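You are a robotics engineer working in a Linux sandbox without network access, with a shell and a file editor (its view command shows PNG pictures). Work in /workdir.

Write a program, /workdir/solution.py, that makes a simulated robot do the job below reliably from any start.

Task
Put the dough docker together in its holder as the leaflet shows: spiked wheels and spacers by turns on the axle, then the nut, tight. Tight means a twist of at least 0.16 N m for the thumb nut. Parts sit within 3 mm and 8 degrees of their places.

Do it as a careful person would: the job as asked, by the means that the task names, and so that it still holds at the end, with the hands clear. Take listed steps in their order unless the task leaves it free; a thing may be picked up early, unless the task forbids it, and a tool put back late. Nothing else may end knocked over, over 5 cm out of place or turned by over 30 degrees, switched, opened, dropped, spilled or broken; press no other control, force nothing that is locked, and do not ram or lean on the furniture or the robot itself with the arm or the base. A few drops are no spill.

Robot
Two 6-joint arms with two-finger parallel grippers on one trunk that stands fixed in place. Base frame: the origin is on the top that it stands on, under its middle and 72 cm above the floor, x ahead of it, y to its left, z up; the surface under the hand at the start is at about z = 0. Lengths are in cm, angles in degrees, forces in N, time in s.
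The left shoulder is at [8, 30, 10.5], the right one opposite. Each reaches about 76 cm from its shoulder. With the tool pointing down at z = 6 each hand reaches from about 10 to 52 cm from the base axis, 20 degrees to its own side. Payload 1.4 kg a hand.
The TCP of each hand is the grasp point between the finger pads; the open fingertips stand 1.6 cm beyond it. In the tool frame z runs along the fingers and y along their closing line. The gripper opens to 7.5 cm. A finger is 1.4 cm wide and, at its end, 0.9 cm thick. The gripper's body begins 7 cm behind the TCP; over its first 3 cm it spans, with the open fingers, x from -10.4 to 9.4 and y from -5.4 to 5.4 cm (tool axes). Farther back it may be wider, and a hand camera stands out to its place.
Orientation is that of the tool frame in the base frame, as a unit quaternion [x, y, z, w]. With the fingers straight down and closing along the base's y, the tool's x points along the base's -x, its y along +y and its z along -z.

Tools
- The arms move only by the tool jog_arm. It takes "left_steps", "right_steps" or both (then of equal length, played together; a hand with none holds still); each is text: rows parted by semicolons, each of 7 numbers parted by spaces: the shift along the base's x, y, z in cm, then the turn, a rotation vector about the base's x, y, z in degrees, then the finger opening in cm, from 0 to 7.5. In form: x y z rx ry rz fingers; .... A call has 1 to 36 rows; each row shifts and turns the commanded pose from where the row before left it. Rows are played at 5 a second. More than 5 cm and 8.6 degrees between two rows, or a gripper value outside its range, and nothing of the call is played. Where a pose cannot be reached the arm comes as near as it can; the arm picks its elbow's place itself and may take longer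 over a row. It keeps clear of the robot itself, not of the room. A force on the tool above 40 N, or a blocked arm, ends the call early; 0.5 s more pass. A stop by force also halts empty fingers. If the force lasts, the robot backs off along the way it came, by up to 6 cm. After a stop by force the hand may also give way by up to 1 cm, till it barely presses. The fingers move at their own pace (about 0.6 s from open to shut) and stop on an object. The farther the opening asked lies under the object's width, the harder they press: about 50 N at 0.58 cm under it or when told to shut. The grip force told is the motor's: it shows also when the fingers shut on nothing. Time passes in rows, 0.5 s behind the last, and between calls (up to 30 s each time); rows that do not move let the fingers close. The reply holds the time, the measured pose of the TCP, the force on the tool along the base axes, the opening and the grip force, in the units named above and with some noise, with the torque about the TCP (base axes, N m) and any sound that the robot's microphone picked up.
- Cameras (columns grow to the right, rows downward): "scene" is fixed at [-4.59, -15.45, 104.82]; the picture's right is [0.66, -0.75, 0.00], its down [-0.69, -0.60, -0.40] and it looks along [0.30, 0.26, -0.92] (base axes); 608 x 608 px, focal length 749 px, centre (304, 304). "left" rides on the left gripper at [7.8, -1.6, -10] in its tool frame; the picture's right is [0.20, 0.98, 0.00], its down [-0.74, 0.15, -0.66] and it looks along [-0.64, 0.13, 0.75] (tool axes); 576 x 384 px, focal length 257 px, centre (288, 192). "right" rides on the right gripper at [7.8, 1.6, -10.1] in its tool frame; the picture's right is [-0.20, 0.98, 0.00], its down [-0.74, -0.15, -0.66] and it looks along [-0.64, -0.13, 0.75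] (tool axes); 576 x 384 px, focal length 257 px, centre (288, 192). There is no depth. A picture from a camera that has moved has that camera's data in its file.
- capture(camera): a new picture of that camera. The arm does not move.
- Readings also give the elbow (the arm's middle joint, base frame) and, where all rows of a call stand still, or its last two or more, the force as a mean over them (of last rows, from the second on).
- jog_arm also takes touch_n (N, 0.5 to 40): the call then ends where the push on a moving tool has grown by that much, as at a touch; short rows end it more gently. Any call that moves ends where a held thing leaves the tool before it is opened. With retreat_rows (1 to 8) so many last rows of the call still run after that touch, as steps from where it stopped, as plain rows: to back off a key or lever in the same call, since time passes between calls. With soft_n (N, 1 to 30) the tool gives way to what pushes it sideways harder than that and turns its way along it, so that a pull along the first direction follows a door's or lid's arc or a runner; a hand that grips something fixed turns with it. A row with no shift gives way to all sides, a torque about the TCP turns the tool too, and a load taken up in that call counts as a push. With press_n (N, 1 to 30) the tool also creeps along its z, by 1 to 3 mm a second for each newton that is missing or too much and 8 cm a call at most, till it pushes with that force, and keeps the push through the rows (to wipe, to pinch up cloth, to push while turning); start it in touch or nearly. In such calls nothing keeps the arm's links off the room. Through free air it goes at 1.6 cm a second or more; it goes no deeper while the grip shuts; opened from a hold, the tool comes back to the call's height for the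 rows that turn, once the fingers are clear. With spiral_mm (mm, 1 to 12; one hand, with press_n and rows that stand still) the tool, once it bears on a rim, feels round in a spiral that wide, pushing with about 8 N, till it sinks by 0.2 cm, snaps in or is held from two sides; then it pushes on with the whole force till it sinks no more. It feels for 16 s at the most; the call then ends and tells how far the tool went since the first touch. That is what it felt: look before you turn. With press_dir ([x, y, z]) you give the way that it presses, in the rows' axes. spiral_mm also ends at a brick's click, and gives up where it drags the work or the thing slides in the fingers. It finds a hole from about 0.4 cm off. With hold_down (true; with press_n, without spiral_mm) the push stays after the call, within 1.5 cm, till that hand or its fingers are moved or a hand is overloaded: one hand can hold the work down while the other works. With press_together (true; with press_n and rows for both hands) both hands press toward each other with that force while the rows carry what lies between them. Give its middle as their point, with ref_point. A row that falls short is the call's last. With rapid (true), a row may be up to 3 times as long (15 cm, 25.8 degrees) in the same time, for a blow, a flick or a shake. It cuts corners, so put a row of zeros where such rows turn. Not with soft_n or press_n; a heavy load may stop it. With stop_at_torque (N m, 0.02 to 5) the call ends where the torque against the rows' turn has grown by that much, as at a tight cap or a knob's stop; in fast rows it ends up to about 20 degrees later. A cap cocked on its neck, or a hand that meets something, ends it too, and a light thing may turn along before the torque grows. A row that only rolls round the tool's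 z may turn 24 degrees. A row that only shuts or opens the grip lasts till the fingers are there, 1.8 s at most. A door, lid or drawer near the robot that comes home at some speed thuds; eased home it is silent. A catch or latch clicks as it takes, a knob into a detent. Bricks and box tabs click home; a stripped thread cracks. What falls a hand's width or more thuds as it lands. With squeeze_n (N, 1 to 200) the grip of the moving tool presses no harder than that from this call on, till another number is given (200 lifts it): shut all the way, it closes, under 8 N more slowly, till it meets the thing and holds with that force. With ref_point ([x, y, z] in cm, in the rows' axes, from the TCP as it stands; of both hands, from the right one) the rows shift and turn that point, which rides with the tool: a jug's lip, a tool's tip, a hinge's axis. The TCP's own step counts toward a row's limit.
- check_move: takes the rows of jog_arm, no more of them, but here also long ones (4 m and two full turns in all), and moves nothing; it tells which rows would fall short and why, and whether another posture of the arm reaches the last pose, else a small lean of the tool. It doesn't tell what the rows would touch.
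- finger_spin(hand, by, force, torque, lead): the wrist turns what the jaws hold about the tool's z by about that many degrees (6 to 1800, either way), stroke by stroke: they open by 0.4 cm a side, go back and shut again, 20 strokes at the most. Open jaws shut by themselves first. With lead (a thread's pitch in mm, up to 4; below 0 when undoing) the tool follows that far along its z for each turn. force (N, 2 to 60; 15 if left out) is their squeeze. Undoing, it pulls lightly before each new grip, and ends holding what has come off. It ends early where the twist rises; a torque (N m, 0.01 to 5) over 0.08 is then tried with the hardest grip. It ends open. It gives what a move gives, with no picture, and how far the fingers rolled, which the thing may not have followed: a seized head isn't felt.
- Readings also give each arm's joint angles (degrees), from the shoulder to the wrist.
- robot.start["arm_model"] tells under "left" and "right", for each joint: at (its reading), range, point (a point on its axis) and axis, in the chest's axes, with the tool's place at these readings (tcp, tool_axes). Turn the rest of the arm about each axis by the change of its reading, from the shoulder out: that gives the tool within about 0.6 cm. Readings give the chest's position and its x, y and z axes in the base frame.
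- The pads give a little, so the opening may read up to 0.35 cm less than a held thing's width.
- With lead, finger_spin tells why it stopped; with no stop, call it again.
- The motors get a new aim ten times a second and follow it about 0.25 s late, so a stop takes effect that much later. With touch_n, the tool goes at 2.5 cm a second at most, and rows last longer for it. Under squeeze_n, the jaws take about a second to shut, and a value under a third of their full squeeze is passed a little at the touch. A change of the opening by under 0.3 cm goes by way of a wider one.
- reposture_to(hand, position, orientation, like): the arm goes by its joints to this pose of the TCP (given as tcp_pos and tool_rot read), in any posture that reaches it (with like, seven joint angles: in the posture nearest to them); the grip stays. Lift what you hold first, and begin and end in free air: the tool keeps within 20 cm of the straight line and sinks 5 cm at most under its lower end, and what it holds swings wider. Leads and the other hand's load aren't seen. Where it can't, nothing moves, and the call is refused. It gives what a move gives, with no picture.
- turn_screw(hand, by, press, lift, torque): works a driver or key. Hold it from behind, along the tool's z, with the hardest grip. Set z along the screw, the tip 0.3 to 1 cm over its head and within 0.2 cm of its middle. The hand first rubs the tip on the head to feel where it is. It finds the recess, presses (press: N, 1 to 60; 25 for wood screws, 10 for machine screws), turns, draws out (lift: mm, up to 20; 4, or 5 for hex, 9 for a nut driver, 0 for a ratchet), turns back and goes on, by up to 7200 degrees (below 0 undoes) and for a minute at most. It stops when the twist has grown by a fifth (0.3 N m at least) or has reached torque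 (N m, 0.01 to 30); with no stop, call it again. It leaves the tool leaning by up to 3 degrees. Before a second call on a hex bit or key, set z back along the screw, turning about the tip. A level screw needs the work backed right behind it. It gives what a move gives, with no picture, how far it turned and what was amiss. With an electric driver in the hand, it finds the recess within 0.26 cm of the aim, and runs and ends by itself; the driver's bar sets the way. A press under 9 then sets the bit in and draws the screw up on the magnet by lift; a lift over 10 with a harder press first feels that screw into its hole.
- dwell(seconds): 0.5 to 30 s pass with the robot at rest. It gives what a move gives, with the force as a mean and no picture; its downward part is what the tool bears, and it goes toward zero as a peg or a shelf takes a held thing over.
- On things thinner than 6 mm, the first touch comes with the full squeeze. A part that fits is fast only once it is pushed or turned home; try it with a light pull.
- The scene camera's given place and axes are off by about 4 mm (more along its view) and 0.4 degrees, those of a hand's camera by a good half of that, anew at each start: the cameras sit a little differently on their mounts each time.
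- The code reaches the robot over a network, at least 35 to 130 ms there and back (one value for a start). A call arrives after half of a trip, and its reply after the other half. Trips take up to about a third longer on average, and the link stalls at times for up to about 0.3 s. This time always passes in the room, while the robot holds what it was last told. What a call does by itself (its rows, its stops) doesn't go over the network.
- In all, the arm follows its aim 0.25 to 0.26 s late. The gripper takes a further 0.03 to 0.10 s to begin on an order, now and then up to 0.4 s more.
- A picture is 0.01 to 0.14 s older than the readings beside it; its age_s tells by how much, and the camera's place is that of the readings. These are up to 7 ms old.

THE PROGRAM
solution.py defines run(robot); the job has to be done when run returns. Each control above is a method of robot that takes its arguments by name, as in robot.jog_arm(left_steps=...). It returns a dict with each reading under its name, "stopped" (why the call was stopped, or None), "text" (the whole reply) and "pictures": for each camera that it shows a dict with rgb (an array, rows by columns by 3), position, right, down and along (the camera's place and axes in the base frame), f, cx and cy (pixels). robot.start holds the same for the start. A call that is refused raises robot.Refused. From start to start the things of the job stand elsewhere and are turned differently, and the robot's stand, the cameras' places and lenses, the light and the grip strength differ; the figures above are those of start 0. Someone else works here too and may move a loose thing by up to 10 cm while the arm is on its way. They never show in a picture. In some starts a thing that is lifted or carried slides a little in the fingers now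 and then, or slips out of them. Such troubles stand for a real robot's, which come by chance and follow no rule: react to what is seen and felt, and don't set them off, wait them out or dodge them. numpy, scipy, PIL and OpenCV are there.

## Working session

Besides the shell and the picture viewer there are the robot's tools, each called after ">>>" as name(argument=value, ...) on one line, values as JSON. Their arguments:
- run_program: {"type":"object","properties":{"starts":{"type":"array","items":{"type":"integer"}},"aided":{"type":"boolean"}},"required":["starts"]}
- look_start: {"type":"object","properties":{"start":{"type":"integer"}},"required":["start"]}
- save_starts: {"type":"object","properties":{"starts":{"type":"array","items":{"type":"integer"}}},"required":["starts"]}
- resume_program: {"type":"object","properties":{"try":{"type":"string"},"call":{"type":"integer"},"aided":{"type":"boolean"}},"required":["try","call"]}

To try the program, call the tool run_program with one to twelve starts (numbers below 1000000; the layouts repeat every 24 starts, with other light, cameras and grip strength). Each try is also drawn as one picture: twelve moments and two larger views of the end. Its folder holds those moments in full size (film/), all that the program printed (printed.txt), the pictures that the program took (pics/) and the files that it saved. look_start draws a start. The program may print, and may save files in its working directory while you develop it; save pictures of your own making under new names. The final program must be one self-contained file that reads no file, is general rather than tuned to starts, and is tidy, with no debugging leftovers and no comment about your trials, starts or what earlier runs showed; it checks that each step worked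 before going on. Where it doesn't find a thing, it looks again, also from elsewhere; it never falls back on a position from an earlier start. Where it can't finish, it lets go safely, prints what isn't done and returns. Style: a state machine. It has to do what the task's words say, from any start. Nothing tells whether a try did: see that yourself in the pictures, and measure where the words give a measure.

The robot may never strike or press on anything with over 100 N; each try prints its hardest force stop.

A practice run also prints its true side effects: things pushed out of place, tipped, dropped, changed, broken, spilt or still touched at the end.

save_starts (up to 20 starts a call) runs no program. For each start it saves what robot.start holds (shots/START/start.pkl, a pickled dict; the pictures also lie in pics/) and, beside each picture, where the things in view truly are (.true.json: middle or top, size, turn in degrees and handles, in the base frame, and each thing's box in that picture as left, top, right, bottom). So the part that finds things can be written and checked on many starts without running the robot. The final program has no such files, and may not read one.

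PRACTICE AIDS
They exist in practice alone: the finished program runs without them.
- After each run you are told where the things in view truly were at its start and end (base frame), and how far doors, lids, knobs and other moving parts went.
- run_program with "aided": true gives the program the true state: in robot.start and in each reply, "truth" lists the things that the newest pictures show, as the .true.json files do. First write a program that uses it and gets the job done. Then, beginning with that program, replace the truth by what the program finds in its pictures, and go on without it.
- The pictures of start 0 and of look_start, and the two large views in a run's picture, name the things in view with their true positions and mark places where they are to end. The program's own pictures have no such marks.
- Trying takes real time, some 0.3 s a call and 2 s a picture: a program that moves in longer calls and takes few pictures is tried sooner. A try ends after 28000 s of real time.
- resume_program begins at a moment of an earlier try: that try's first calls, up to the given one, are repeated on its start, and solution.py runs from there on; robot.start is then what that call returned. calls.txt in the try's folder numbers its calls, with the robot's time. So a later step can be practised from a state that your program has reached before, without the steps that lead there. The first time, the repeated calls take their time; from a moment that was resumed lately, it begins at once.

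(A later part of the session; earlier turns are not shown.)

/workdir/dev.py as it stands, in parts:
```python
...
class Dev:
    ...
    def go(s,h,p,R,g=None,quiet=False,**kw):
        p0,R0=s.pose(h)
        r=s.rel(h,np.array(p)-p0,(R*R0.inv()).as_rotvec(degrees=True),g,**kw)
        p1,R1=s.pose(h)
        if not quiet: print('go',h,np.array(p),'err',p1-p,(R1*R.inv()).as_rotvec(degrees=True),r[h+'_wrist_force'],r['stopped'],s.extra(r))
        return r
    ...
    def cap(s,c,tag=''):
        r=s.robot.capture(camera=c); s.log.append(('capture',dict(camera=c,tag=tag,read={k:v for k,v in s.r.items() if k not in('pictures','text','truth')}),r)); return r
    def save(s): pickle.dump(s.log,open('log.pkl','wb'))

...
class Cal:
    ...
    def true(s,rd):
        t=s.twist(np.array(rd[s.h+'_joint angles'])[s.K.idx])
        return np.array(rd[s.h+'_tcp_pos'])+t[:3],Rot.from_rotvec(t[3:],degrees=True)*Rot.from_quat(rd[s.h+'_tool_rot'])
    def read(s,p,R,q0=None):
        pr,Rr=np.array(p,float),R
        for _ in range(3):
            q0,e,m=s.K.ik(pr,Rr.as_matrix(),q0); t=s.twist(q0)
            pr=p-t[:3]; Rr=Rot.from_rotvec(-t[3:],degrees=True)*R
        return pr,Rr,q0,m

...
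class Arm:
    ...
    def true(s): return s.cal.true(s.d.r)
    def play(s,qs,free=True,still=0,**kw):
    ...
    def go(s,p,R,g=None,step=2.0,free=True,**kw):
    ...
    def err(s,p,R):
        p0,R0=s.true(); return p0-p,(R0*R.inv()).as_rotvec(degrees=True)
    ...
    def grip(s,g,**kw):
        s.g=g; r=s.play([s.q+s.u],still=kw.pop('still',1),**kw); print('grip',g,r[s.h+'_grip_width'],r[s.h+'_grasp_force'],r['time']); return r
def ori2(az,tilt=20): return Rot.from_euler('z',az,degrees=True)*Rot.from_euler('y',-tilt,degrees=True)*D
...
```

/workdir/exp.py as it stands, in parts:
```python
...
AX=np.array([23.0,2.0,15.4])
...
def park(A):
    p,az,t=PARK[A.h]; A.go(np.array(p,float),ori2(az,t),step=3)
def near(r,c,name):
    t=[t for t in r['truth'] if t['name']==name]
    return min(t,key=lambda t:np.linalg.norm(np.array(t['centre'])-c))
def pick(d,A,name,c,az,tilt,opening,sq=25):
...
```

```bash
cd /workdir; python3 - <<'EOF'
import glob,re
t=open(sorted(glob.glob('runs/*'))[-1]+'/out.txt').read()
print(re.sub(r' +',' ',t))
EOF
```

```text
joint 1
[[ 0.25 0.5 0.75 1. 1.25 1.5 1.75 2. 2.25 2. 1.75 1.5 1.25 1. 0.75 0.5 0.25 0. -0.25 -0.5 -0.75 -1. -1.25 -1.5 -1.75 -2. -2.25 -2. -1.75 -1.5 -1.25 -1.
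 -0.75 -0.5 -0.25 0. ]
 [ 0.01 0.33 0.34 0.96 1.53 1.54 1.86 1.99 2.14 2.13 2.14 2.12 2.15 2.09 2.13 2.05 2.03 1.91 1.54 1.45 1.14 0.83 0.38 0.38 -0.03 -0.44 -0.41 -0.4 -0.48 -0.45 -0.44 -0.44
 -0.31 -0.31 -0.17 0.16]
 [ 0.25 0.09 -0.1 -0.06 0.49 0.06 1. -0.63 -0.49 -0.05 0.46 0.12 0.79 0.18 0.86 0.42 0.26 0.7 -1.04 0.4 0.38 -0.33 -0.85 0.21 -0.47 -0.37 0.4 0.35 -0.45 0.12 -0.35 -0.52
 0.37 0.07 0.07 0.74]]
[ 0.05 0.16 -0.88 0.64 -0.48 -0.41]
joint 2
[[ 0.25 0.5 0.75 1. 1.25 1.5 1.75 2. 2.25 2. 1.75 1.5 1.25 1. 0.75 0.5 0.25 0. -0.25 -0.5 -0.75 -1. -1.25 -1.5 -1.75 -2. -2.25 -2. -1.75 -1.5 -1.25 -1.
 -0.75 -0.5 -0.25 0. ]
 [ 0.24 0.35 0.36 0.74 0.82 1.41 1.64 1.76 1.79 1.74 1.74 1.6 1.56 1.42 1.42 1.35 0.74 0.68 0.04 -0.07 -0.37 -0.32 -0.87 -0.96 -1.56 -1.84 -2.13 -2.07 -1.57 -1.53 -1.57 -0.98
 -0.75 -0.74 -0.23 -0.22]
 [-0.46 0.18 0. 0.34 -1.04 -1.29 0.85 -0.42 -1.43 0.32 1.1 1.61 1.21 0.39 0.51 0.93 1.18 1.07 0.07 -0.01 -0.13 0.48 1.4 0.39 -0.34 -0.23 -0.4 -0.75 0.64 -0.62 -0.54 1.7
 -0.86 -0.03 0.69 -0.26]]
[-0.01 0.42 -0.22 -0.13 -0.1 -0. ]
joint 3
[[ 0.25 0.5 0.75 1. 1.25 1.5 1.75 2. 2.25 2. 1.75 1.5 1.25 1. 0.75 0.5 0.25 0. -0.25 -0.5 -0.75 -1. -1.25 -1.5 -1.75 -2. -2.25 -2. -1.75 -1.5 -1.25 -1.
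 -0.75 -0.5 -0.25 0. ]
 [-0.04 0.28 0.48 0.49 0.59 1.58 1.59 1.63 1.66 1.66 1.64 1.66 1.58 1.62 1.36 1.36 0.78 0.78 0.8 0.06 0.09 -0.53 -0.51 -0.52 -1.29 -1.29 -2.03 -2. -1.73 -1.73 -1.61 -1.63
 -0.58 -0.64 -0.64 -0.62]
 [-0.26 0.49 1.05 -0.32 -0.23 -0.01 0.23 0.29 0.46 0.38 -0.45 0.18 -0.38 0.96 0.55 0.7 -0.05 -0.24 0.78 0.18 0.86 -0.15 0.57 0.38 0.83 0.15 -1.62 0.04 -0.45 -0.09 0.55 -0.72
 0.31 -1.29 -0.13 -0.77]]
[ 0.03 0.09 0.38 -0.62 0.09 0. ]
joint 0
[[ 0.25 0.5 0.75 1. 1.25 1.5 1.75 2. 2.25 2. 1.75 1.5 1.25 1. 0.75 0.5 0.25 0. -0.25 -0.5 -0.75 -1. -1.25 -1.5 -1.75 -2. -2.25 -2. -1.75 -1.5 -1.25 -1.
 -0.75 -0.5 -0.25 0. ]
 [ 0.16 0.25 0.52 0.76 1. 1.21 1.54 1.76 2.02 1.94 1.81 1.7 1.6 1.23 0.99 0.75 0.5 0.27 0.01 -0.29 -0.55 -0.79 -0.91 -1.22 -1.49 -1.63 -1.94 -1.85 -1.72 -1.59 -1.46 -1.12
 -0.9 -0.73 -0.44 -0.21]
 [-0.07 -0.23 -0.3 -0.29 -0.19 -0.17 -0.08 -0.21 -0.39 0.2 -0.1 0.19 0.16 0.11 -0.06 0.18 -0.06 -0.1 0.3 0.04 -0.18 -0.1 0.2 -0.04 0.05 -0.03 0.27 -0.14 -0.16 -0.13 -0.37 -0.47
 -0.14 -0.07 -0.18 -0.05]]
[-0.21 -0. -0.04 0.46 0. -0.1 ]
dither 1.5 6 [-0.09 -0.25 -0. 0.04 -0. 0.03] [0.08 0.08 0.19 0.14 0.08 0.14]
dither 1.0 4 [-0.15 -0.24 -0.04 0.03 0.02 -0.13] [0.06 0.25 0.21 0.18 0.11 0.1 ]
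dither 2.0 8 [-0.29 -0.01 -0.27 0.18 -0.06 -0.14] [0.1 0.15 0.24 0.19 0.07 0.08]
descent 3 [-0.31 -1.05 0.59 -0.74 0.16 -0.05 -0.21 0.13 -0.39] [0.07 0.06 0.12 0.07 0.01 0.04 0.05 0.03 0.02]
descent 8 [-0.41 -1.23 1. -0.93 0.13 -0.06 -0.23 0.22 -0.31] [0.03 0.07 0.17 0.11 0.04 0. 0.02 0.04 0.04]
```

```bash
cd /workdir; cat >> exp.py <<'EOF'
def glide(A,p,R,lag,h=2.0,n=4,**kw):
    qa=A.cal.read(p+[0,0,h],R,A.q)[2]+lag; qb=A.cal.read(p,R,A.q)[2]+lag; c=A.q+A.u
    A.play([(c+qa)/2,qa],free=False)
    f=np.array([.35,.7,.9,1]) if n==4 else np.arange(1,n+1)/n
    return A.play([qa+(qb-qa)*i for i in f],free=False,**kw)
def capture_test(d,A,name,off,H,az,tilt,biases):
    R=ori2(az,tilt); at=lambda gap: AX+[0,0,gap+H/2]-R.apply(off)
    A.go(at(3.0),R,step=3); lag=np.zeros(6)
    for k in range(4):
        glide(A,at(.7),R,lag); lag=A.u.copy(); print('dry',*A.err(at(.7),R),lag)
    r=d.cap(A.h,'dry'); t=near(r,AX,name); pt,Rt=A.true(); print(t['centre'],pt+Rt.apply(off))
    for b in biases:
        b=np.array([*b,0]); r=glide(A,at(-.6)+b,R,lag); e,w=A.err(at(-.6),R); f=r[A.h+'_wrist_force']
        r=d.cap(A.h,'b'); t=near(r,AX,name); print('bias',b,'e',e,w,f,t['centre'],t['tilt'],[t['centre'] for t in r['truth'] if 'frame' in t['name']])
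    return lag
EOF
cat > solution.py <<'EOF'
import sys; sys.path.insert(0,'/workdir')
from exp import *
def run(robot):
    sys.stdout=open('out.txt','w',buffering=1)
    d=Dev(robot); L=Arm(d,'left'); Rr=Arm(d,'right')
    try:
        L.go([38,28,20],ori2(0,20)); Rr.go([38,-28,22],ori2(0,25)); park(Rr)
        B=[(0,0)]+[(r*np.cos(a),r*np.sin(a)) for r in (.12,.2,.28) for a in np.radians([0,90,180,270])]+[(0,0)]
        off,H=pick(d,L,'spiked wheel',(33.3,24.3),-10,20,7.5)
        capture_test(d,L,'spiked wheel',off,H,-55,20,B)
        p,R=L.true(); L.go(p-[0,0,4],R,free=False); L.grip(7.3,still=3); L.go(p+[0,0,4],R)
        L.go([22,15,24],ori2(-60,25),step=3)
        off,H=pick(d,Rr,'spacer',(18,-6.4),30,20,4.0)
        capture_test(d,Rr,'spacer',off,H,60,20,B)
        p,R=Rr.true(); Rr.go(p-[0,0,4],R,free=False); Rr.grip(3.3,still=3); Rr.go(p+[0,0,4],R)
    finally: d.save()
EOF
cat > last.sh <<'EOF'
d=$(ls -d /workdir/runs/* | tail -1); sed 's/  */ /g' $d/out.txt | cut -c1-${1:-200}
EOF
```

```text
(no output)
```

>>> run_program(starts=[0], aided=true)

```text
start 0: the program ran to its end; ended at 143 s after 137 calls; force stops 0; side effects: none; picture: runs/010_start0/film.png
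truly, at the start (base frame, cm): spiked wheel middle [6.8, 14.6, 0.7], turned 77.0 degrees; spacer middle [18.0, -6.4, 0.6], turned 61.0 degrees; spiked wheel middle [18.6, 17.7, 0.7], turned 120.0 degrees; spacer middle [11.9, -4.0, 0.6], turned -147.0 degrees; spiked wheel middle [21.3, 8.5, 0.7], turned -12.0 degrees; spacer middle [23.5, -8.1, 0.6], turned 54.0 degrees; spiked wheel middle [33.3, 24.3, 0.7], turned -145.0 degrees; spacer middle [24.3, -13.3, 0.6], turned -151.0 degrees; spiked wheel middle [39.6, 14.8, 0.7], turned 154.0 degrees; thumb nut middle [31.0, -7.7, 0.9], turned -56.0 degrees; roof panel middle [38.0, -25.0, 4.9], turned -90.0 degrees; roof panel middle [42.5, -25.0, 4.9], turned -90.0 degrees; window gable middle [33.5, -25.0, 5.7], turned -90.0 degrees; door gable middle [29.0, -25.0, 5.7], turned -90.0 degrees; large panel holder middle [31.3, -25.0, 1.0], turned -90.0 degrees; gingerbread wall middle [24.5, -25.0, 3.3], turned -90.0 degrees
truly, at the end (base frame, cm): spiked wheel middle [6.8, 14.6, 0.7], turned 77.0 degrees; spacer middle [23.0, 2.0, 4.0], turned 89.0 degrees; spiked wheel middle [18.6, 17.7, 0.7], turned 120.0 degrees; spacer middle [11.9, -4.0, 0.6], turned -147.0 degrees; spiked wheel middle [21.3, 8.5, 0.7], turned -12.0 degrees; spacer middle [23.5, -8.1, 0.6], turned 54.0 degrees; spiked wheel middle [23.0, 1.9, 2.7], turned 170.0 degrees; spacer middle [24.3, -13.3, 0.6], turned -151.0 degrees; spiked wheel middle [39.6, 14.8, 0.7], turned 154.0 degrees; thumb nut middle [31.0, -7.7, 0.9], turned -56.0 degrees; docker frame middle [31.7, 1.9, 8.3], turned 0.0 degrees; door gable middle [29.0, -25.0, 5.7], turned -90.0 degrees; gingerbread wall middle [24.5, -25.0, 3.3], turned -90.0 degrees; gingerbread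 wall middle [20.0, -25.0, 3.3], turned -90.0 degrees; window gable middle [33.5, -25.0, 5.7], turned -90.0 degrees; large panel holder middle [31.3, -25.0, 1.0], turned -90.0 degrees
```

```bash
cd /workdir; sh last.sh
```

```text
settle [0.12 0.06] [-0. -0.06 -0.1 ] [ 0.01 0.18 -0.11]
grip 0 5.52 21.5 16.3
0 [0.28 0.29 1.19]
0 [0.26 0.19 1.18]
dry [-0.01 0.05 -0.13] [0.71 0.49 0.08] [ 0.08 -0.74 0.66 -0.85 0.11 0.08]
dry [0.03 0.08 0.05] [-0.03 0.11 0.1 ] [ 0.25 -0.68 0.71 -1. 0.22 0.15]
dry [-0.01 0.01 0.02] [-0.07 0.01 0.02] [ 0.28 -0.52 0.56 -0.86 0.31 0.23]
dry [-0.02 0.05 -0.1 ] [-0.02 0.1 0.01] [ 0.35 -0.38 0.17 -0.63 0.42 0.3 ]
[23.0, 2.0, 16.6] [22.98 2.05 16.7 ]
bias [0 0 0] e [ 0.01 -0.06 0.01] [ 0.15 -0.11 -0.04] [2.3, -2.0, 1.7] [23.1, 1.9, 15.4] 1 [[31.7, 2.0, 8.3]]
bias [0.12 0. 0. ] e [ 0.01 -0.03 0.05] [ 0.14 -0.13 -0.1 ] [2.0, -2.5, 2.5] [23.0, 1.9, 15.5] 1 [[31.7, 2.0, 8.3]]
bias [0. 0.12 0. ] e [-0.06 0.09 0.05] [ 0.14 -0.13 -0.1 ] [2.0, -2.0, 1.3] [23.0, 2.1, 15.5] 1 [[31.7, 2.0, 8.3]]
bias [-0.12 0. 0. ] e [-0.09 0.03 -0.02] [-0.02 -0.17 -0.11] [2.4, -2.3, 2.4] [23.0, 2.0, 15.4] 1 [[31.7, 2.0, 8.3]]
bias [-0. -0.12 0. ] e [-0.05 -0.1 0.29] [-0.33 -0.28 -0.18] [1.6, -2.3, 1.0] [23.0, 1.9, 15.7] 0 [[31.7, 2.0, 8.3]]
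bias [0.2 0. 0. ] e [ 0.06 -0.05 0.26] [-0.24 -0.31 -0.01] [0.6, -2.1, 2.0] [23.0, 1.9, 15.7] 0 [[31.7, 2.0, 8.3]]
bias [0. 0.2 0. ] e [-0.06 0.14 0.08] [ 0.07 -0.2 0.06] [1.8, -2.7, 2.2] [22.9, 2.1, 15.5] 1 [[31.7, 2.0, 8.3]]
bias [-0.2 0. 0. ] e [-0.16 0. 0.11] [-0.23 -0.31 -0.11] [1.8, -3.1, 2.1] [22.9, 2.0, 15.5] 0 [[31.6, 2.0, 8.3]]
bias [-0. -0.2 0. ] e [-0.03 -0.26 0.59] [-0.65 -0.61 -0.16] [3.0, -4.1, 5.9] [23.0, 1.7, 16.0] 2 [[31.6, 2.0, 8.3]]
bias [0.28 0. 0. ] e [ 0.07 -0.04 0.28] [-0.27 -0.27 0.24] [-0.2, -1.3, 1.0] [23.0, 1.9, 15.7] 3 [[31.6, 2.0, 8.3]]
bias [0. 0.28 0. ] e [-0.02 0.22 0.09] [ 0.04 -0.16 0.32] [2.1, -3.1, 1.6] [22.9, 2.1, 15.5] 3 [[31.7, 2.1, 8.3]]
bias [-0.28 0. 0. ] e [-0.11 0.1 0.17] [-0.08 -0.24 0.05] [2.5, -2.1, 1.7] [22.9, 2.1, 15.6] 3 [[31.6, 2.0, 8.3]]
bias [-0. -0.28 0. ] e [ 0.03 -0.11 0.47] [-0.26 -0.29 0.09] [1.0, -2.6, 2.7] [23.0, 1.9, 15.9] 3 [[31.6, 2.0, 8.3]]
bias [0 0 0] e [0. 0.04 0.03] [ 0.11 -0.09 0.15] [1.5, -2.8, 2.0] [23.0, 2.0, 15.5] 3 [[31.6, 2.0, 8.3]]
grip 7.3 7.31 0.1 72.3
settle [0.06] [ 0.01 -0.06 -0.09] [-0.41 0.01 -0.22]
grip 0 1.74 23.4 84.6
1 [-0.09 -0.08 1.25]
1 [-0.05 -0. 1.27]
dry [ 0.37 0.31 -0.09] [-0.31 -0.04 -0.29] [ 0.17 -1.22 1.32 -0.32 -0.3 -0.07]
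dry [ 0.08 -0.03 -0.19] [-0.14 0.03 0. ] [ 0.34 -1.23 0.9 0.01 -0.2 0.06]
dry [-0.03 0.05 -0.05] [-0.05 0.06 0.18] [ 0.3 -1.38 0.99 -0.03 -0.09 0.19]
dry [-0.07 -0.06 -0.06] [-0.05 0.06 0.18] [ 0.24 -1.23 0.69 0.05 -0.08 0.31]
[23.0, 1.9, 16.6] [22.93 1.94 16.64]
bias [0 0 0] e [-0.02 0.02 0.03] [ 0.17 -0.07 0.08] [1.9, 3.2, 2.0] [23.0, 2.1, 15.4] 0 [[31.7, 2.0, 8.3]]
bias [0.12 0. 0. ] e [0.07 0.05 0.24] [ 0.4 -0.2 -0.02] [2.0, 4.1, 2.3] [23.0, 2.1, 15.6] 1 [[31.7, 2.0, 8.3]]
bias [0. 0.12 0. ] e [-0.06 0.1 0.21] [ 0.32 -0.11 0.09] [1.9, 3.1, 2.6] [23.0, 2.1, 15.6] 1 [[31.7, 2.0, 8.3]]
bias [-0.12 0. 0. ] e [-0.05 0.06 0.09] [ 0.32 -0.11 0.09] [1.2, 3.8, 1.8] [22.9, 2.1, 15.5] 1 [[31.7, 2.0, 8.3]]
bias [-0. -0.12 0. ] e [-0.12 -0.06 0.25] [ 0.24 -0.15 -0.03] [1.8, 4.2, 3.6] [22.9, 2.0, 15.6] 1 [[31.6, 2.0, 8.3]]
bias [0.2 0. 0. ] e [ 0.03 -0.01 0.37] [ 0.5 -0.11 -0.15] [0.7, 2.2, 2.2] [22.9, 2.1, 15.8] 1 [[31.6, 2.0, 8.3]]
bias [0. 0.2 0. ] e [-0.07 0.17 0.55] [ 0.71 -0.3 0.06] [2.0, 2.5, 3.1] [22.9, 2.2, 16.0] 1 [[31.6, 2.0, 8.3]]
bias [-0.2 0. 0. ] e [-0.17 0.06 0.22] [ 0.32 -0.11 0.09] [2.9, 2.6, 2.6] [22.9, 2.1, 15.6] 1 [[31.6, 2.0, 8.3]]
bias [-0. -0.2 0. ] e [-0.06 -0.03 0.3 ] [ 0.55 -0.24 -0.01] [2.2, 4.2, 1.7] [22.8, 2.0, 15.7] 1 [[31.6, 2.0, 8.3]]
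bias [0.28 0. 0. ] e [0.13 0.1 0.46] [ 0.41 -0.17 -0.17] [0.9, 2.6, 2.4] [23.0, 2.2, 15.9] 1 [[31.7, 2.0, 8.3]]
bias [0. 0.28 0. ] e [0.01 0.3 0.57] [ 0.55 -0.24 -0.01] [2.7, 4.5, 4.7] [23.0, 2.3, 16.0] 1 [[31.7, 2.0, 8.3]]
bias [-0.28 0. 0. ] e [-0.18 0.07 0.41] [ 0.48 -0.16 0.15] [2.0, 2.9, 3.4] [22.8, 2.1, 15.8] 1 [[31.6, 2.0, 8.3]]
bias [-0. -0.28 0. ] e [-0.02 -0.05 0.39] [ 0.5 -0.11 -0.15] [0.8, 4.2, 4.0] [22.8, 2.1, 15.8] 1 [[31.6, 2.0, 8.3]]
bias [0 0 0] e [-0.03 -0.02 0.4 ] [ 0.49 -0.14 -0. ] [1.2, 3.2, 2.5] [22.8, 2.1, 15.8] 1 [[31.6, 2.0, 8.3]]
grip 3.3 3.31 0.0 140.9
```

```bash
cd /workdir; ls; ls runs; cat kin.py; cat dev.py; cat exp.py; cat solution.py; cat vt.py; cat show.py; cat last.sh
```

```text
__pycache__
carve.py
carve2.py
dev.py
errfit.py
exp.py
fric.pkl
fric.py
kin.py
last.sh
pics
rect.py
runs
sfm.py
shots
show.py
solution.py
start0
track.py
v
vt.py
003_start0
004_start0
005_start0
006_start0
007_start0
008_start0
009_start0
010_start0
import numpy as np
from scipy.spatial.transform import Rotation as Rot
from scipy.optimize import least_squares
class Kin:
    def __init__(s,m,chest=(0,0,10.5)):
        s.idx=[0,1,3,4,5,6]
        s.at=np.array(m['at'])[s.idx]; s.rng=np.array(m['range'])[s.idx]
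        s.pt=np.array(m['point'])[s.idx]+chest; s.ax=np.array(m['axis'])[s.idx]
        s.ax/=np.linalg.norm(s.ax,axis=1)[:,None]
        s.tcp=np.array(m['tcp'])+chest; s.R=Rot.from_matrix(np.array(m['tool_axes']).T).as_matrix()
    def fk(s,q,full=False):
        R=np.eye(3); t=np.zeros(3); P=[];A=[]
        for i in range(6):
            P.append(R@s.pt[i]+t); A.append(R@s.ax[i])
            Ri=Rot.from_rotvec(s.ax[i]*np.radians(q[i]-s.at[i])).as_matrix()
            t=R@(s.pt[i]-Ri@s.pt[i])+t; R=R@Ri
        if full: return R@s.tcp+t,R@s.R,np.array(P),np.array(A)
        return R@s.tcp+t,R@s.R
    def ik(s,p,R,q0=None):
        q=np.array(s.at if q0 is None else q0,float)
        for _ in range(60):
            pp,RR,P,A=s.fk(q,True)
            e=np.r_[p-pp,10*Rot.from_matrix(R@RR.T).as_rotvec()]
            if np.linalg.norm(e)<1e-4: break
            J=np.vstack([np.cross(A,pp-P).T,10*A.T])
            dq=np.degrees(np.linalg.solve(J.T@J+1e-2*np.eye(6),J.T@e))
            q+=dq*min(1,20/np.abs(dq).max())
        return q,np.linalg.norm(e),np.minimum(q-s.rng[:,0],s.rng[:,1]-q)
import numpy as np, pickle, time, os, sys
from scipy.spatial.transform import Rotation as Rot
sys.path.insert(0,'/workdir')
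from kin import Kin
np.set_printoptions(precision=2,suppress=True,linewidth=200)
D=Rot.from_quat([0,1,0,0])
BASE={'left':np.array([6,30.]),'right':np.array([6,-30.])}
def ori(h,p,tilt=0,yaw=0,side=0):
    az=np.degrees(np.arctan2(p[1]-BASE[h][1],p[0]-BASE[h][0]))
    return Rot.from_euler('z',az+yaw,degrees=True)*Rot.from_euler('y',-tilt,degrees=True)*Rot.from_euler('x',side,degrees=True)*D
class Dev:
    def __init__(s,robot):
        s.robot=robot; s.r=dict(robot.start); s.log=[('start',robot.start)]
        s.g={h:min(7.5,s.r[h+'_grip_width']+0.02) for h in BASE}
    def pose(s,h): return np.array(s.r[h+'_tcp_pos']),Rot.from_quat(s.r[h+'_tool_rot'])
    def call(s,name,**kw):
        r=getattr(s.robot,name)(**kw)
        if 'time' in r: s.r=r
        s.log.append((name,kw,r)); return r
    def rows(s,h,rows,**kw):
        return s.call('jog_arm',**{h+'_steps':'; '.join(' '.join('%.3f'%v for v in r) for r in rows)},**kw)
    def rel(s,h,d,w=(0,0,0),g=None,n=None,still=0,step=2.5,**kw):
        d=np.array(d,float); w=np.array(w,float)
        if g is not None: s.g[h]=g
        if n is None: n=int(max(1,np.ceil(np.linalg.norm(d)/step),np.ceil(np.linalg.norm(w)/7)))
        return s.rows(h,[[*(d/n),*(w/n),s.g[h]]]*n+[[0]*6+[s.g[h]]]*still,**kw)
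    def go(s,h,p,R,g=None,quiet=False,**kw):
        p0,R0=s.pose(h)
        r=s.rel(h,np.array(p)-p0,(R*R0.inv()).as_rotvec(degrees=True),g,**kw)
        p1,R1=s.pose(h)
        if not quiet: print('go',h,np.array(p),'err',p1-p,(R1*R.inv()).as_rotvec(degrees=True),r[h+'_wrist_force'],r['stopped'],s.extra(r))
        return r
    def extra(s,r):
        keys=[k for k in r if k not in('text','pictures')]
        return [l for l in r['text'].split('\n') if l.split(':')[0] not in keys and 'joints allow' not in l]
    def cap(s,c,tag=''):
        r=s.robot.capture(camera=c); s.log.append(('capture',dict(camera=c,tag=tag,read={k:v for k,v in s.r.items() if k not in('pictures','text','truth')}),r)); return r
    def save(s): pickle.dump(s.log,open('log.pkl','wb'))

def grav(P,A,tcp):
    ms=[(1,1.5,(P[1]+P[2])/2),(2,1.0,(P[2]+P[3])/2),(3,.45,(P[3]+P[4])/2),(4,.4,P[5]),(5,.7,P[5]*.6+tcp*.4)]
    return np.array([sum(A[j]@np.cross((c-P[j])/100,[0,0,-9.8*m]) for k,m,c in ms if k>=j) for j in range(6)])
class Cal:
    def __init__(s,st,h,run='004_start0'):
        s.K=Kin(st['arm_model'][h]); s.x=pickle.load(open(f'/workdir/runs/{run}/err_{h}.pkl','rb')); s.h=h
    def twist(s,q):
        pp,RR,Pj,A=s.K.fk(q,True)
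        J=np.vstack([np.radians(np.cross(A,pp-Pj).T),A.T]); M=np.zeros((6,6)); M[:3,:3]=RR; M[3:,3:]=RR
        return np.hstack([J,J*grav(Pj,A,pp),M,np.eye(6)])@s.x
    def true(s,rd):
        t=s.twist(np.array(rd[s.h+'_joint angles'])[s.K.idx])
        return np.array(rd[s.h+'_tcp_pos'])+t[:3],Rot.from_rotvec(t[3:],degrees=True)*Rot.from_quat(rd[s.h+'_tool_rot'])
    def read(s,p,R,q0=None):
        pr,Rr=np.array(p,float),R
        for _ in range(3):
            q0,e,m=s.K.ik(pr,Rr.as_matrix(),q0); t=s.twist(q0)
            pr=p-t[:3]; Rr=Rot.from_rotvec(-t[3:],degrees=True)*R
        return pr,Rr,q0,m

PLAY=np.array([.35,.65,.6,.55,.5,.4])
class Arm:
    def __init__(s,d,h):
        s.d=d; s.h=h; s.cal=Cal(d.robot.start if 'arm_model' in d.robot.start else pickle.load(open('/workdir/shots/0/start.pkl','rb')),h); s.K=s.cal.K; s.u=np.zeros(6); s.g=d.g[h]; s.sync()
    def sync(s):
        r=s.d.r; q0=np.array(r[s.h+'_joint angles'])[s.K.idx]; pp,RR,P,A=s.K.fk(q0,True)
        J=np.radians(np.cross(A,pp-P).T); e=np.array(r[s.h+'_tcp_pos'])-pp
        s.q=q0+J.T@np.linalg.solve(J@J.T+np.eye(3)*0.01,e)
    def true(s): return s.cal.true(s.d.r)
    def play(s,qs,free=True,still=0,**kw):
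        c=s.q+s.u; p0,R0=s.K.fk(c); rows=[]
        for q in qs:
            p,R=s.K.fk(q); rows.append([*(p-p0),*Rot.from_matrix(R@R0.T).as_rotvec(degrees=True),s.g]); p0,R0=p,R
        rows+=[[0]*6+[s.g]]*still
        r=s.d.rows(s.h,rows,**kw); s.sync(); s.u=qs[-1]-s.q
        if r['stopped'] or s.d.extra(r): print('   !!',r['stopped'],s.d.extra(r))
        if r['stopped']: s.u=np.zeros(6)
        if free: s.u=np.clip(s.u,-1.3*PLAY,1.3*PLAY)
        return r
    def go(s,p,R,g=None,step=2.0,free=True,**kw):
        if g is not None: s.g=g
        p0,R0=s.true(); d=np.array(p)-p0; w=(R*R0.inv()).as_rotvec()
        n=int(max(2,np.ceil(np.linalg.norm(d)/step),np.ceil(np.degrees(np.linalg.norm(w))/5)))+1
        qs=[];q=s.q;u=s.u.copy()
        for k in range(1,n+1):
            f=0.5-0.5*np.cos(np.pi*k/n)
            qn,m=s.cal.read(p0+f*d,Rot.from_rotvec(f*w)*R0,q)[2:]
            if m.min()<0.5: print('   limit',m)
            u=np.clip(u+3*(qn-q),-PLAY,PLAY); q=qn; qs.append(q+u)
        while len(qs)>34: s.play(qs[:30],free); qs=qs[30:]
        return s.play(qs,free,**kw)
    def err(s,p,R):
        p0,R0=s.true(); return p0-p,(R0*R.inv()).as_rotvec(degrees=True)
    def nudge(s,p,R,free=True,**kw):
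        qt=s.cal.read(np.array(p,float),R,s.q)[2]
        _,_,P,A=s.K.fk(s.q,True); pp=s.K.fk(s.q)[0]
        J=np.vstack([np.radians(np.cross(A,pp-P).T)*np.array([[1/.03],[1/.03],[1/.08]]),A.T/.8])
        dq=np.linalg.solve(J.T@J+np.eye(6)/.3**2*0.3,J.T@J@(qt-s.q))
        u=np.clip(s.u+5*dq,-PLAY,PLAY)
        c0=s.q+s.u; c=s.q+dq+u
        return s.play([c0+(c-c0)*f for f in (.5,1)],free,**kw)
    def settle(s,p,R,tol=.06,n=8):
        es=[]
        for k in range(n):
            e,w=s.err(p,R); es.append(np.hypot(e[0],e[1]))
            if np.hypot(e[0],e[1])<tol and abs(e[2])<2*tol: break
            s.nudge(p,R)
        print('settle',np.array(es),*s.err(p,R))
    def grip(s,g,**kw):
        s.g=g; r=s.play([s.q+s.u],still=kw.pop('still',1),**kw); print('grip',g,r[s.h+'_grip_width'],r[s.h+'_grasp_force'],r['time']); return r
def ori2(az,tilt=20): return Rot.from_euler('z',az,degrees=True)*Rot.from_euler('y',-tilt,degrees=True)*D
def fwd(az): return np.array([np.cos(np.radians(az)),np.sin(np.radians(az)),0])
from dev import *
AX=np.array([23.0,2.0,15.4])
PARK={'left':([28,22,22],-20,25),'right':([20,-11,24],55,25)}
def park(A):
    p,az,t=PARK[A.h]; A.go(np.array(p,float),ori2(az,t),step=3)
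def near(r,c,name):
    t=[t for t in r['truth'] if t['name']==name]
    return min(t,key=lambda t:np.linalg.norm(np.array(t['centre'])-c))
def pick(d,A,name,c,az,tilt,opening,sq=25):
    c=np.array([*c,0.]); R=ori2(az,tilt); p=c-0.3*fwd(az)+[0,0,1.95]
    A.go(p+[0,0,18],R,opening,step=3)
    A.go(p+[0,0,3],R); d.cap(A.h,'pre')
    A.go(p,R,step=1); A.settle(p,R,.1); d.cap(A.h,'open')
    A.grip(0,squeeze_n=sq,still=3)
    offs=[]
    for z in (2,8):
        A.go(p+[0,0,z],R); r=d.cap(A.h,'held'); t=near(r,p+[0,0,z-1.2],name); pt,Rt=A.true(); offs.append(Rt.inv().apply(t['centre']-pt)); print(t['tilt'],offs[-1])
    A.go(p+[0,0,19],R,step=3)
    return np.mean(offs,0),t['size'][2]
def thread(d,A,name,off,H,az,tilt,depth,opening,bias=(0,0,0),other=None):
    R=ori2(az,tilt); at=lambda gap: AX+bias+[0,0,gap+H/2]-R.apply(off)
    A.go(at(3.0),R,step=3); d.cap(A.h,'g3')
    A.go(at(1.2),R); A.settle(at(1.2),R); d.cap(A.h,'g1.2')
    for gap in (.9,.6,.3,0,-.3,-.6,-.9,-1.2,-1.5):
        r=A.nudge(at(gap),R,free=gap>0); e,w=A.err(at(gap),R); print(gap,e,w,r[A.h+'_wrist_force'],A.u)
        if gap in(.3,-.6,-1.5):
            r=d.cap(A.h,'g%g'%gap); t=near(r,AX,name); print('   ',t['centre'],t['tilt'])
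            if other: d.cap(other,'obs')
        if e[2]>.5: print('blocked'); return False
    if depth>1.6:
        r=A.go(at(-depth),R,step=.8,free=False); print('low',*A.err(at(-depth),R),r[A.h+'_wrist_force'],A.u); d.cap(A.h,'low')
    r=A.grip(opening,still=3); r=d.cap(A.h,'rel')
    A.go(at(3),R); r=d.cap(A.h,'after')
    if other: r=d.cap(other,'obs')
    print([(t['name'],t['centre'],t['tilt']) for t in r['truth'] if np.hypot(*(np.array(t['centre'])-AX)[:2])<3 or 'frame' in t['name']])
    return True
def glide(A,p,R,lag,h=2.0,n=4,**kw):
    qa=A.cal.read(p+[0,0,h],R,A.q)[2]+lag; qb=A.cal.read(p,R,A.q)[2]+lag; c=A.q+A.u
    A.play([(c+qa)/2,qa],free=False)
    f=np.array([.35,.7,.9,1]) if n==4 else np.arange(1,n+1)/n
    return A.play([qa+(qb-qa)*i for i in f],free=False,**kw)
def capture_test(d,A,name,off,H,az,tilt,biases):
    R=ori2(az,tilt); at=lambda gap: AX+[0,0,gap+H/2]-R.apply(off)
    A.go(at(3.0),R,step=3); lag=np.zeros(6)
    for k in range(4):
        glide(A,at(.7),R,lag); lag=A.u.copy(); print('dry',*A.err(at(.7),R),lag)
    r=d.cap(A.h,'dry'); t=near(r,AX,name); pt,Rt=A.true(); print(t['centre'],pt+Rt.apply(off))
    for b in biases:
        b=np.array([*b,0]); r=glide(A,at(-.6)+b,R,lag); e,w=A.err(at(-.6),R); f=r[A.h+'_wrist_force']
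        r=d.cap(A.h,'b'); t=near(r,AX,name); print('bias',b,'e',e,w,f,t['centre'],t['tilt'],[t['centre'] for t in r['truth'] if 'frame' in t['name']])
    return lag
import sys; sys.path.insert(0,'/workdir')
from exp import *
def run(robot):
    sys.stdout=open('out.txt','w',buffering=1)
    d=Dev(robot); L=Arm(d,'left'); Rr=Arm(d,'right')
    try:
        L.go([38,28,20],ori2(0,20)); Rr.go([38,-28,22],ori2(0,25)); park(Rr)
        B=[(0,0)]+[(r*np.cos(a),r*np.sin(a)) for r in (.12,.2,.28) for a in np.radians([0,90,180,270])]+[(0,0)]
        off,H=pick(d,L,'spiked wheel',(33.3,24.3),-10,20,7.5)
        capture_test(d,L,'spiked wheel',off,H,-55,20,B)
        p,R=L.true(); L.go(p-[0,0,4],R,free=False); L.grip(7.3,still=3); L.go(p+[0,0,4],R)
        L.go([22,15,24],ori2(-60,25),step=3)
        off,H=pick(d,Rr,'spacer',(18,-6.4),30,20,4.0)
        capture_test(d,Rr,'spacer',off,H,60,20,B)
        p,R=Rr.true(); Rr.go(p-[0,0,4],R,free=False); Rr.grip(3.3,still=3); Rr.go(p+[0,0,4],R)
    finally: d.save()
import numpy as np, pickle, json, cv2
from scipy.spatial.transform import Rotation as Rot
from scipy.optimize import least_squares
np.set_printoptions(precision=2,suppress=True,linewidth=200)
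def camR(p): return np.array([p['right'],p['down'],p['along']]).T
def proj(p,X,R=None,t=None):
    R=camR(p) if R is None else R; t=p['position'] if t is None else t
    c=(np.asarray(X,float)-t)@R
    return c[...,:2]/c[...,2:]*p['f']+[p['cx'],p['cy']]
def caps(run):
    L=pickle.load(open(f'runs/{run}/log.pkl','rb'))
    return [(e[1],e[2]['pictures'][e[1]['camera']]) for e in L if e[0]=='capture']
def truth(s):
    th={}
    for c in ['scene','left','right']:
        for t in json.load(open(f'shots/{s}/pics/000_{c}.true.json'))['things']: th[(t['name'],tuple(t['centre'][:2]))]=t
    return list(th.values())
def sheet(ims,cols,fn,gain=1.0):
    h=max(i.shape[0] for i in ims); w=max(i.shape[1] for i in ims)
    rows=(len(ims)+cols-1)//cols
    S=np.zeros((rows*h,cols*w,3),np.uint8)
    for k,i in enumerate(ims): S[k//cols*h:k//cols*h+i.shape[0],k%cols*w:k%cols*w+i.shape[1]]=np.clip(i*gain,0,255)
    cv2.imwrite(fn,S[...,::-1])
from vt import *
import sys
run=sys.argv[1]; C=caps(run); ks=eval(sys.argv[2]) if len(sys.argv)>2 else range(len(C))
box=eval(sys.argv[3]) if len(sys.argv)>3 else (170,40,410,240); sc=float(sys.argv[4]) if len(sys.argv)>4 else 1.5
ims=[]
for k in ks:
    m,p=C[k]; im=p['rgb'][box[1]:box[3],box[0]:box[2]]; im=np.clip(cv2.resize(im,None,fx=sc,fy=sc,interpolation=2)*1.4,0,255).astype(np.uint8)
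    cv2.putText(im,f"{k} {m['camera'][0]} {m['tag']}",(3,14),0,.5,(255,255,0),1); ims.append(im)
sheet(ims,int(1800//ims[0].shape[1]),'v/a.png')
d=$(ls -d /workdir/runs/* | tail -1); sed 's/  */ /g' $d/out.txt | cut -c1-${1:-200}
```

View /workdir/start0/pics/000_scene.png

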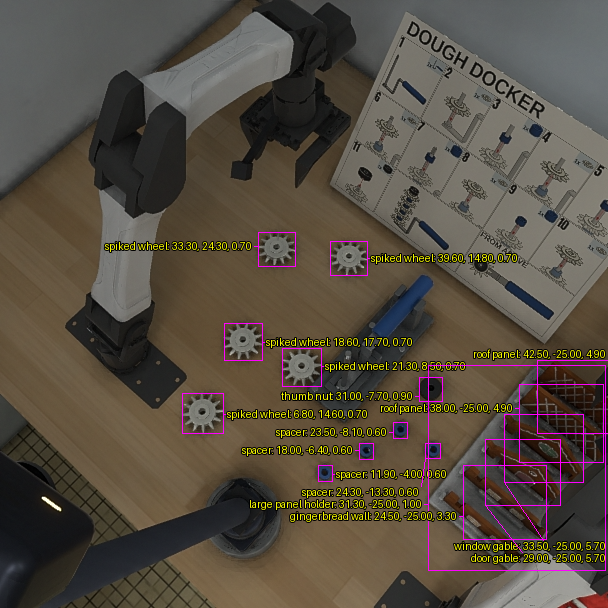

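```bash
cd /workdir; cat >> exp.py <<'EOF'
def thread2(d,A,name,off,H,az,tilt,depth,opening):
    R=ori2(az,tilt); at=lambda gap: AX+[0,0,gap+H/2]-R.apply(off)
    A.go(at(3.0),R,step=3); lag=np.zeros(6); d.cap(A.h,'g3')
    for k in range(3):
        glide(A,at(.7),R,lag); lag=A.u.copy(); e,w=A.err(at(.7),R); print('dry',e,w,lag)
        if k and np.hypot(*e[:2])<.06: break
    d.cap(A.h,'dry')
    for b in [(0,0),(0,0),(.15,0),(-.15,0),(0,.15),(0,-.15)]:
        r=glide(A,at(-.9)+[*b,0],R,lag); e,w=A.err(at(-.9),R); print('real',e,w,r[A.h+'_wrist_force'])
        if e[2]<.3: break
    d.cap(A.h,'in')
    if depth>1:
        q=A.q; qs=[]
        for g in np.linspace(-.9,-depth,int(depth/.7)+1)[1:]:
            q=A.cal.read(at(g),R,q)[2]; qs.append(q+lag)
        r=A.play(qs,free=False); print('low',*A.err(at(-depth),R),r[A.h+'_wrist_force'],A.u); d.cap(A.h,'low')
    r=A.grip(opening,still=3); r=d.cap(A.h,'rel')
    A.go(at(3),R); r=d.cap(A.h,'after')
    print([(t['name'],t['centre'],t['tilt']) for t in r['truth'] if np.hypot(*(np.array(t['centre'])-AX)[:2])<3 or 'frame' in t['name']])
EOF
cat > solution.py <<'EOF'
import sys; sys.path.insert(0,'/workdir')
from exp import *
def run(robot):
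    sys.stdout=open('out.txt','w',buffering=1)
    d=Dev(robot); L=Arm(d,'left'); Rr=Arm(d,'right')
    try:
        L.go([38,28,20],ori2(0,20)); Rr.go([38,-28,22],ori2(0,25))
        W=[((33.3,24.3),-10),((39.6,14.8),-11),((18.6,17.7),-45),((6.8,14.6),-88),((21.3,8.5),33)]
        S=[((18,-6.4),30),((11.9,-4),50),((23.5,-8.1),10),((24.3,-13.3),10)]
        dw=[5,5,5,3,1.5]; ds=[5,5,4,2]
        for k in range(5):
            off,H=pick(d,L,'spiked wheel',W[k][0],W[k][1],20,7.5)
            thread2(d,L,'spiked wheel',off,H,-55,20,dw[k],7.3)
            L.go([24,20,24],ori2(-45,25),step=3)
            if k==4: break
            off,H=pick(d,Rr,'spacer',S[k][0],S[k][1],20,4.0)
            thread2(d,Rr,'spacer',off,H,60,20,ds[k],3.3)
            Rr.go([22,-18,24],ori2(45,25),step=3)
        L.go([22,15,24],ori2(-60,25),step=3); d.cap('left','obs'); d.cap('scene')
    finally: d.save()
EOF
```

```text
(no output)
```

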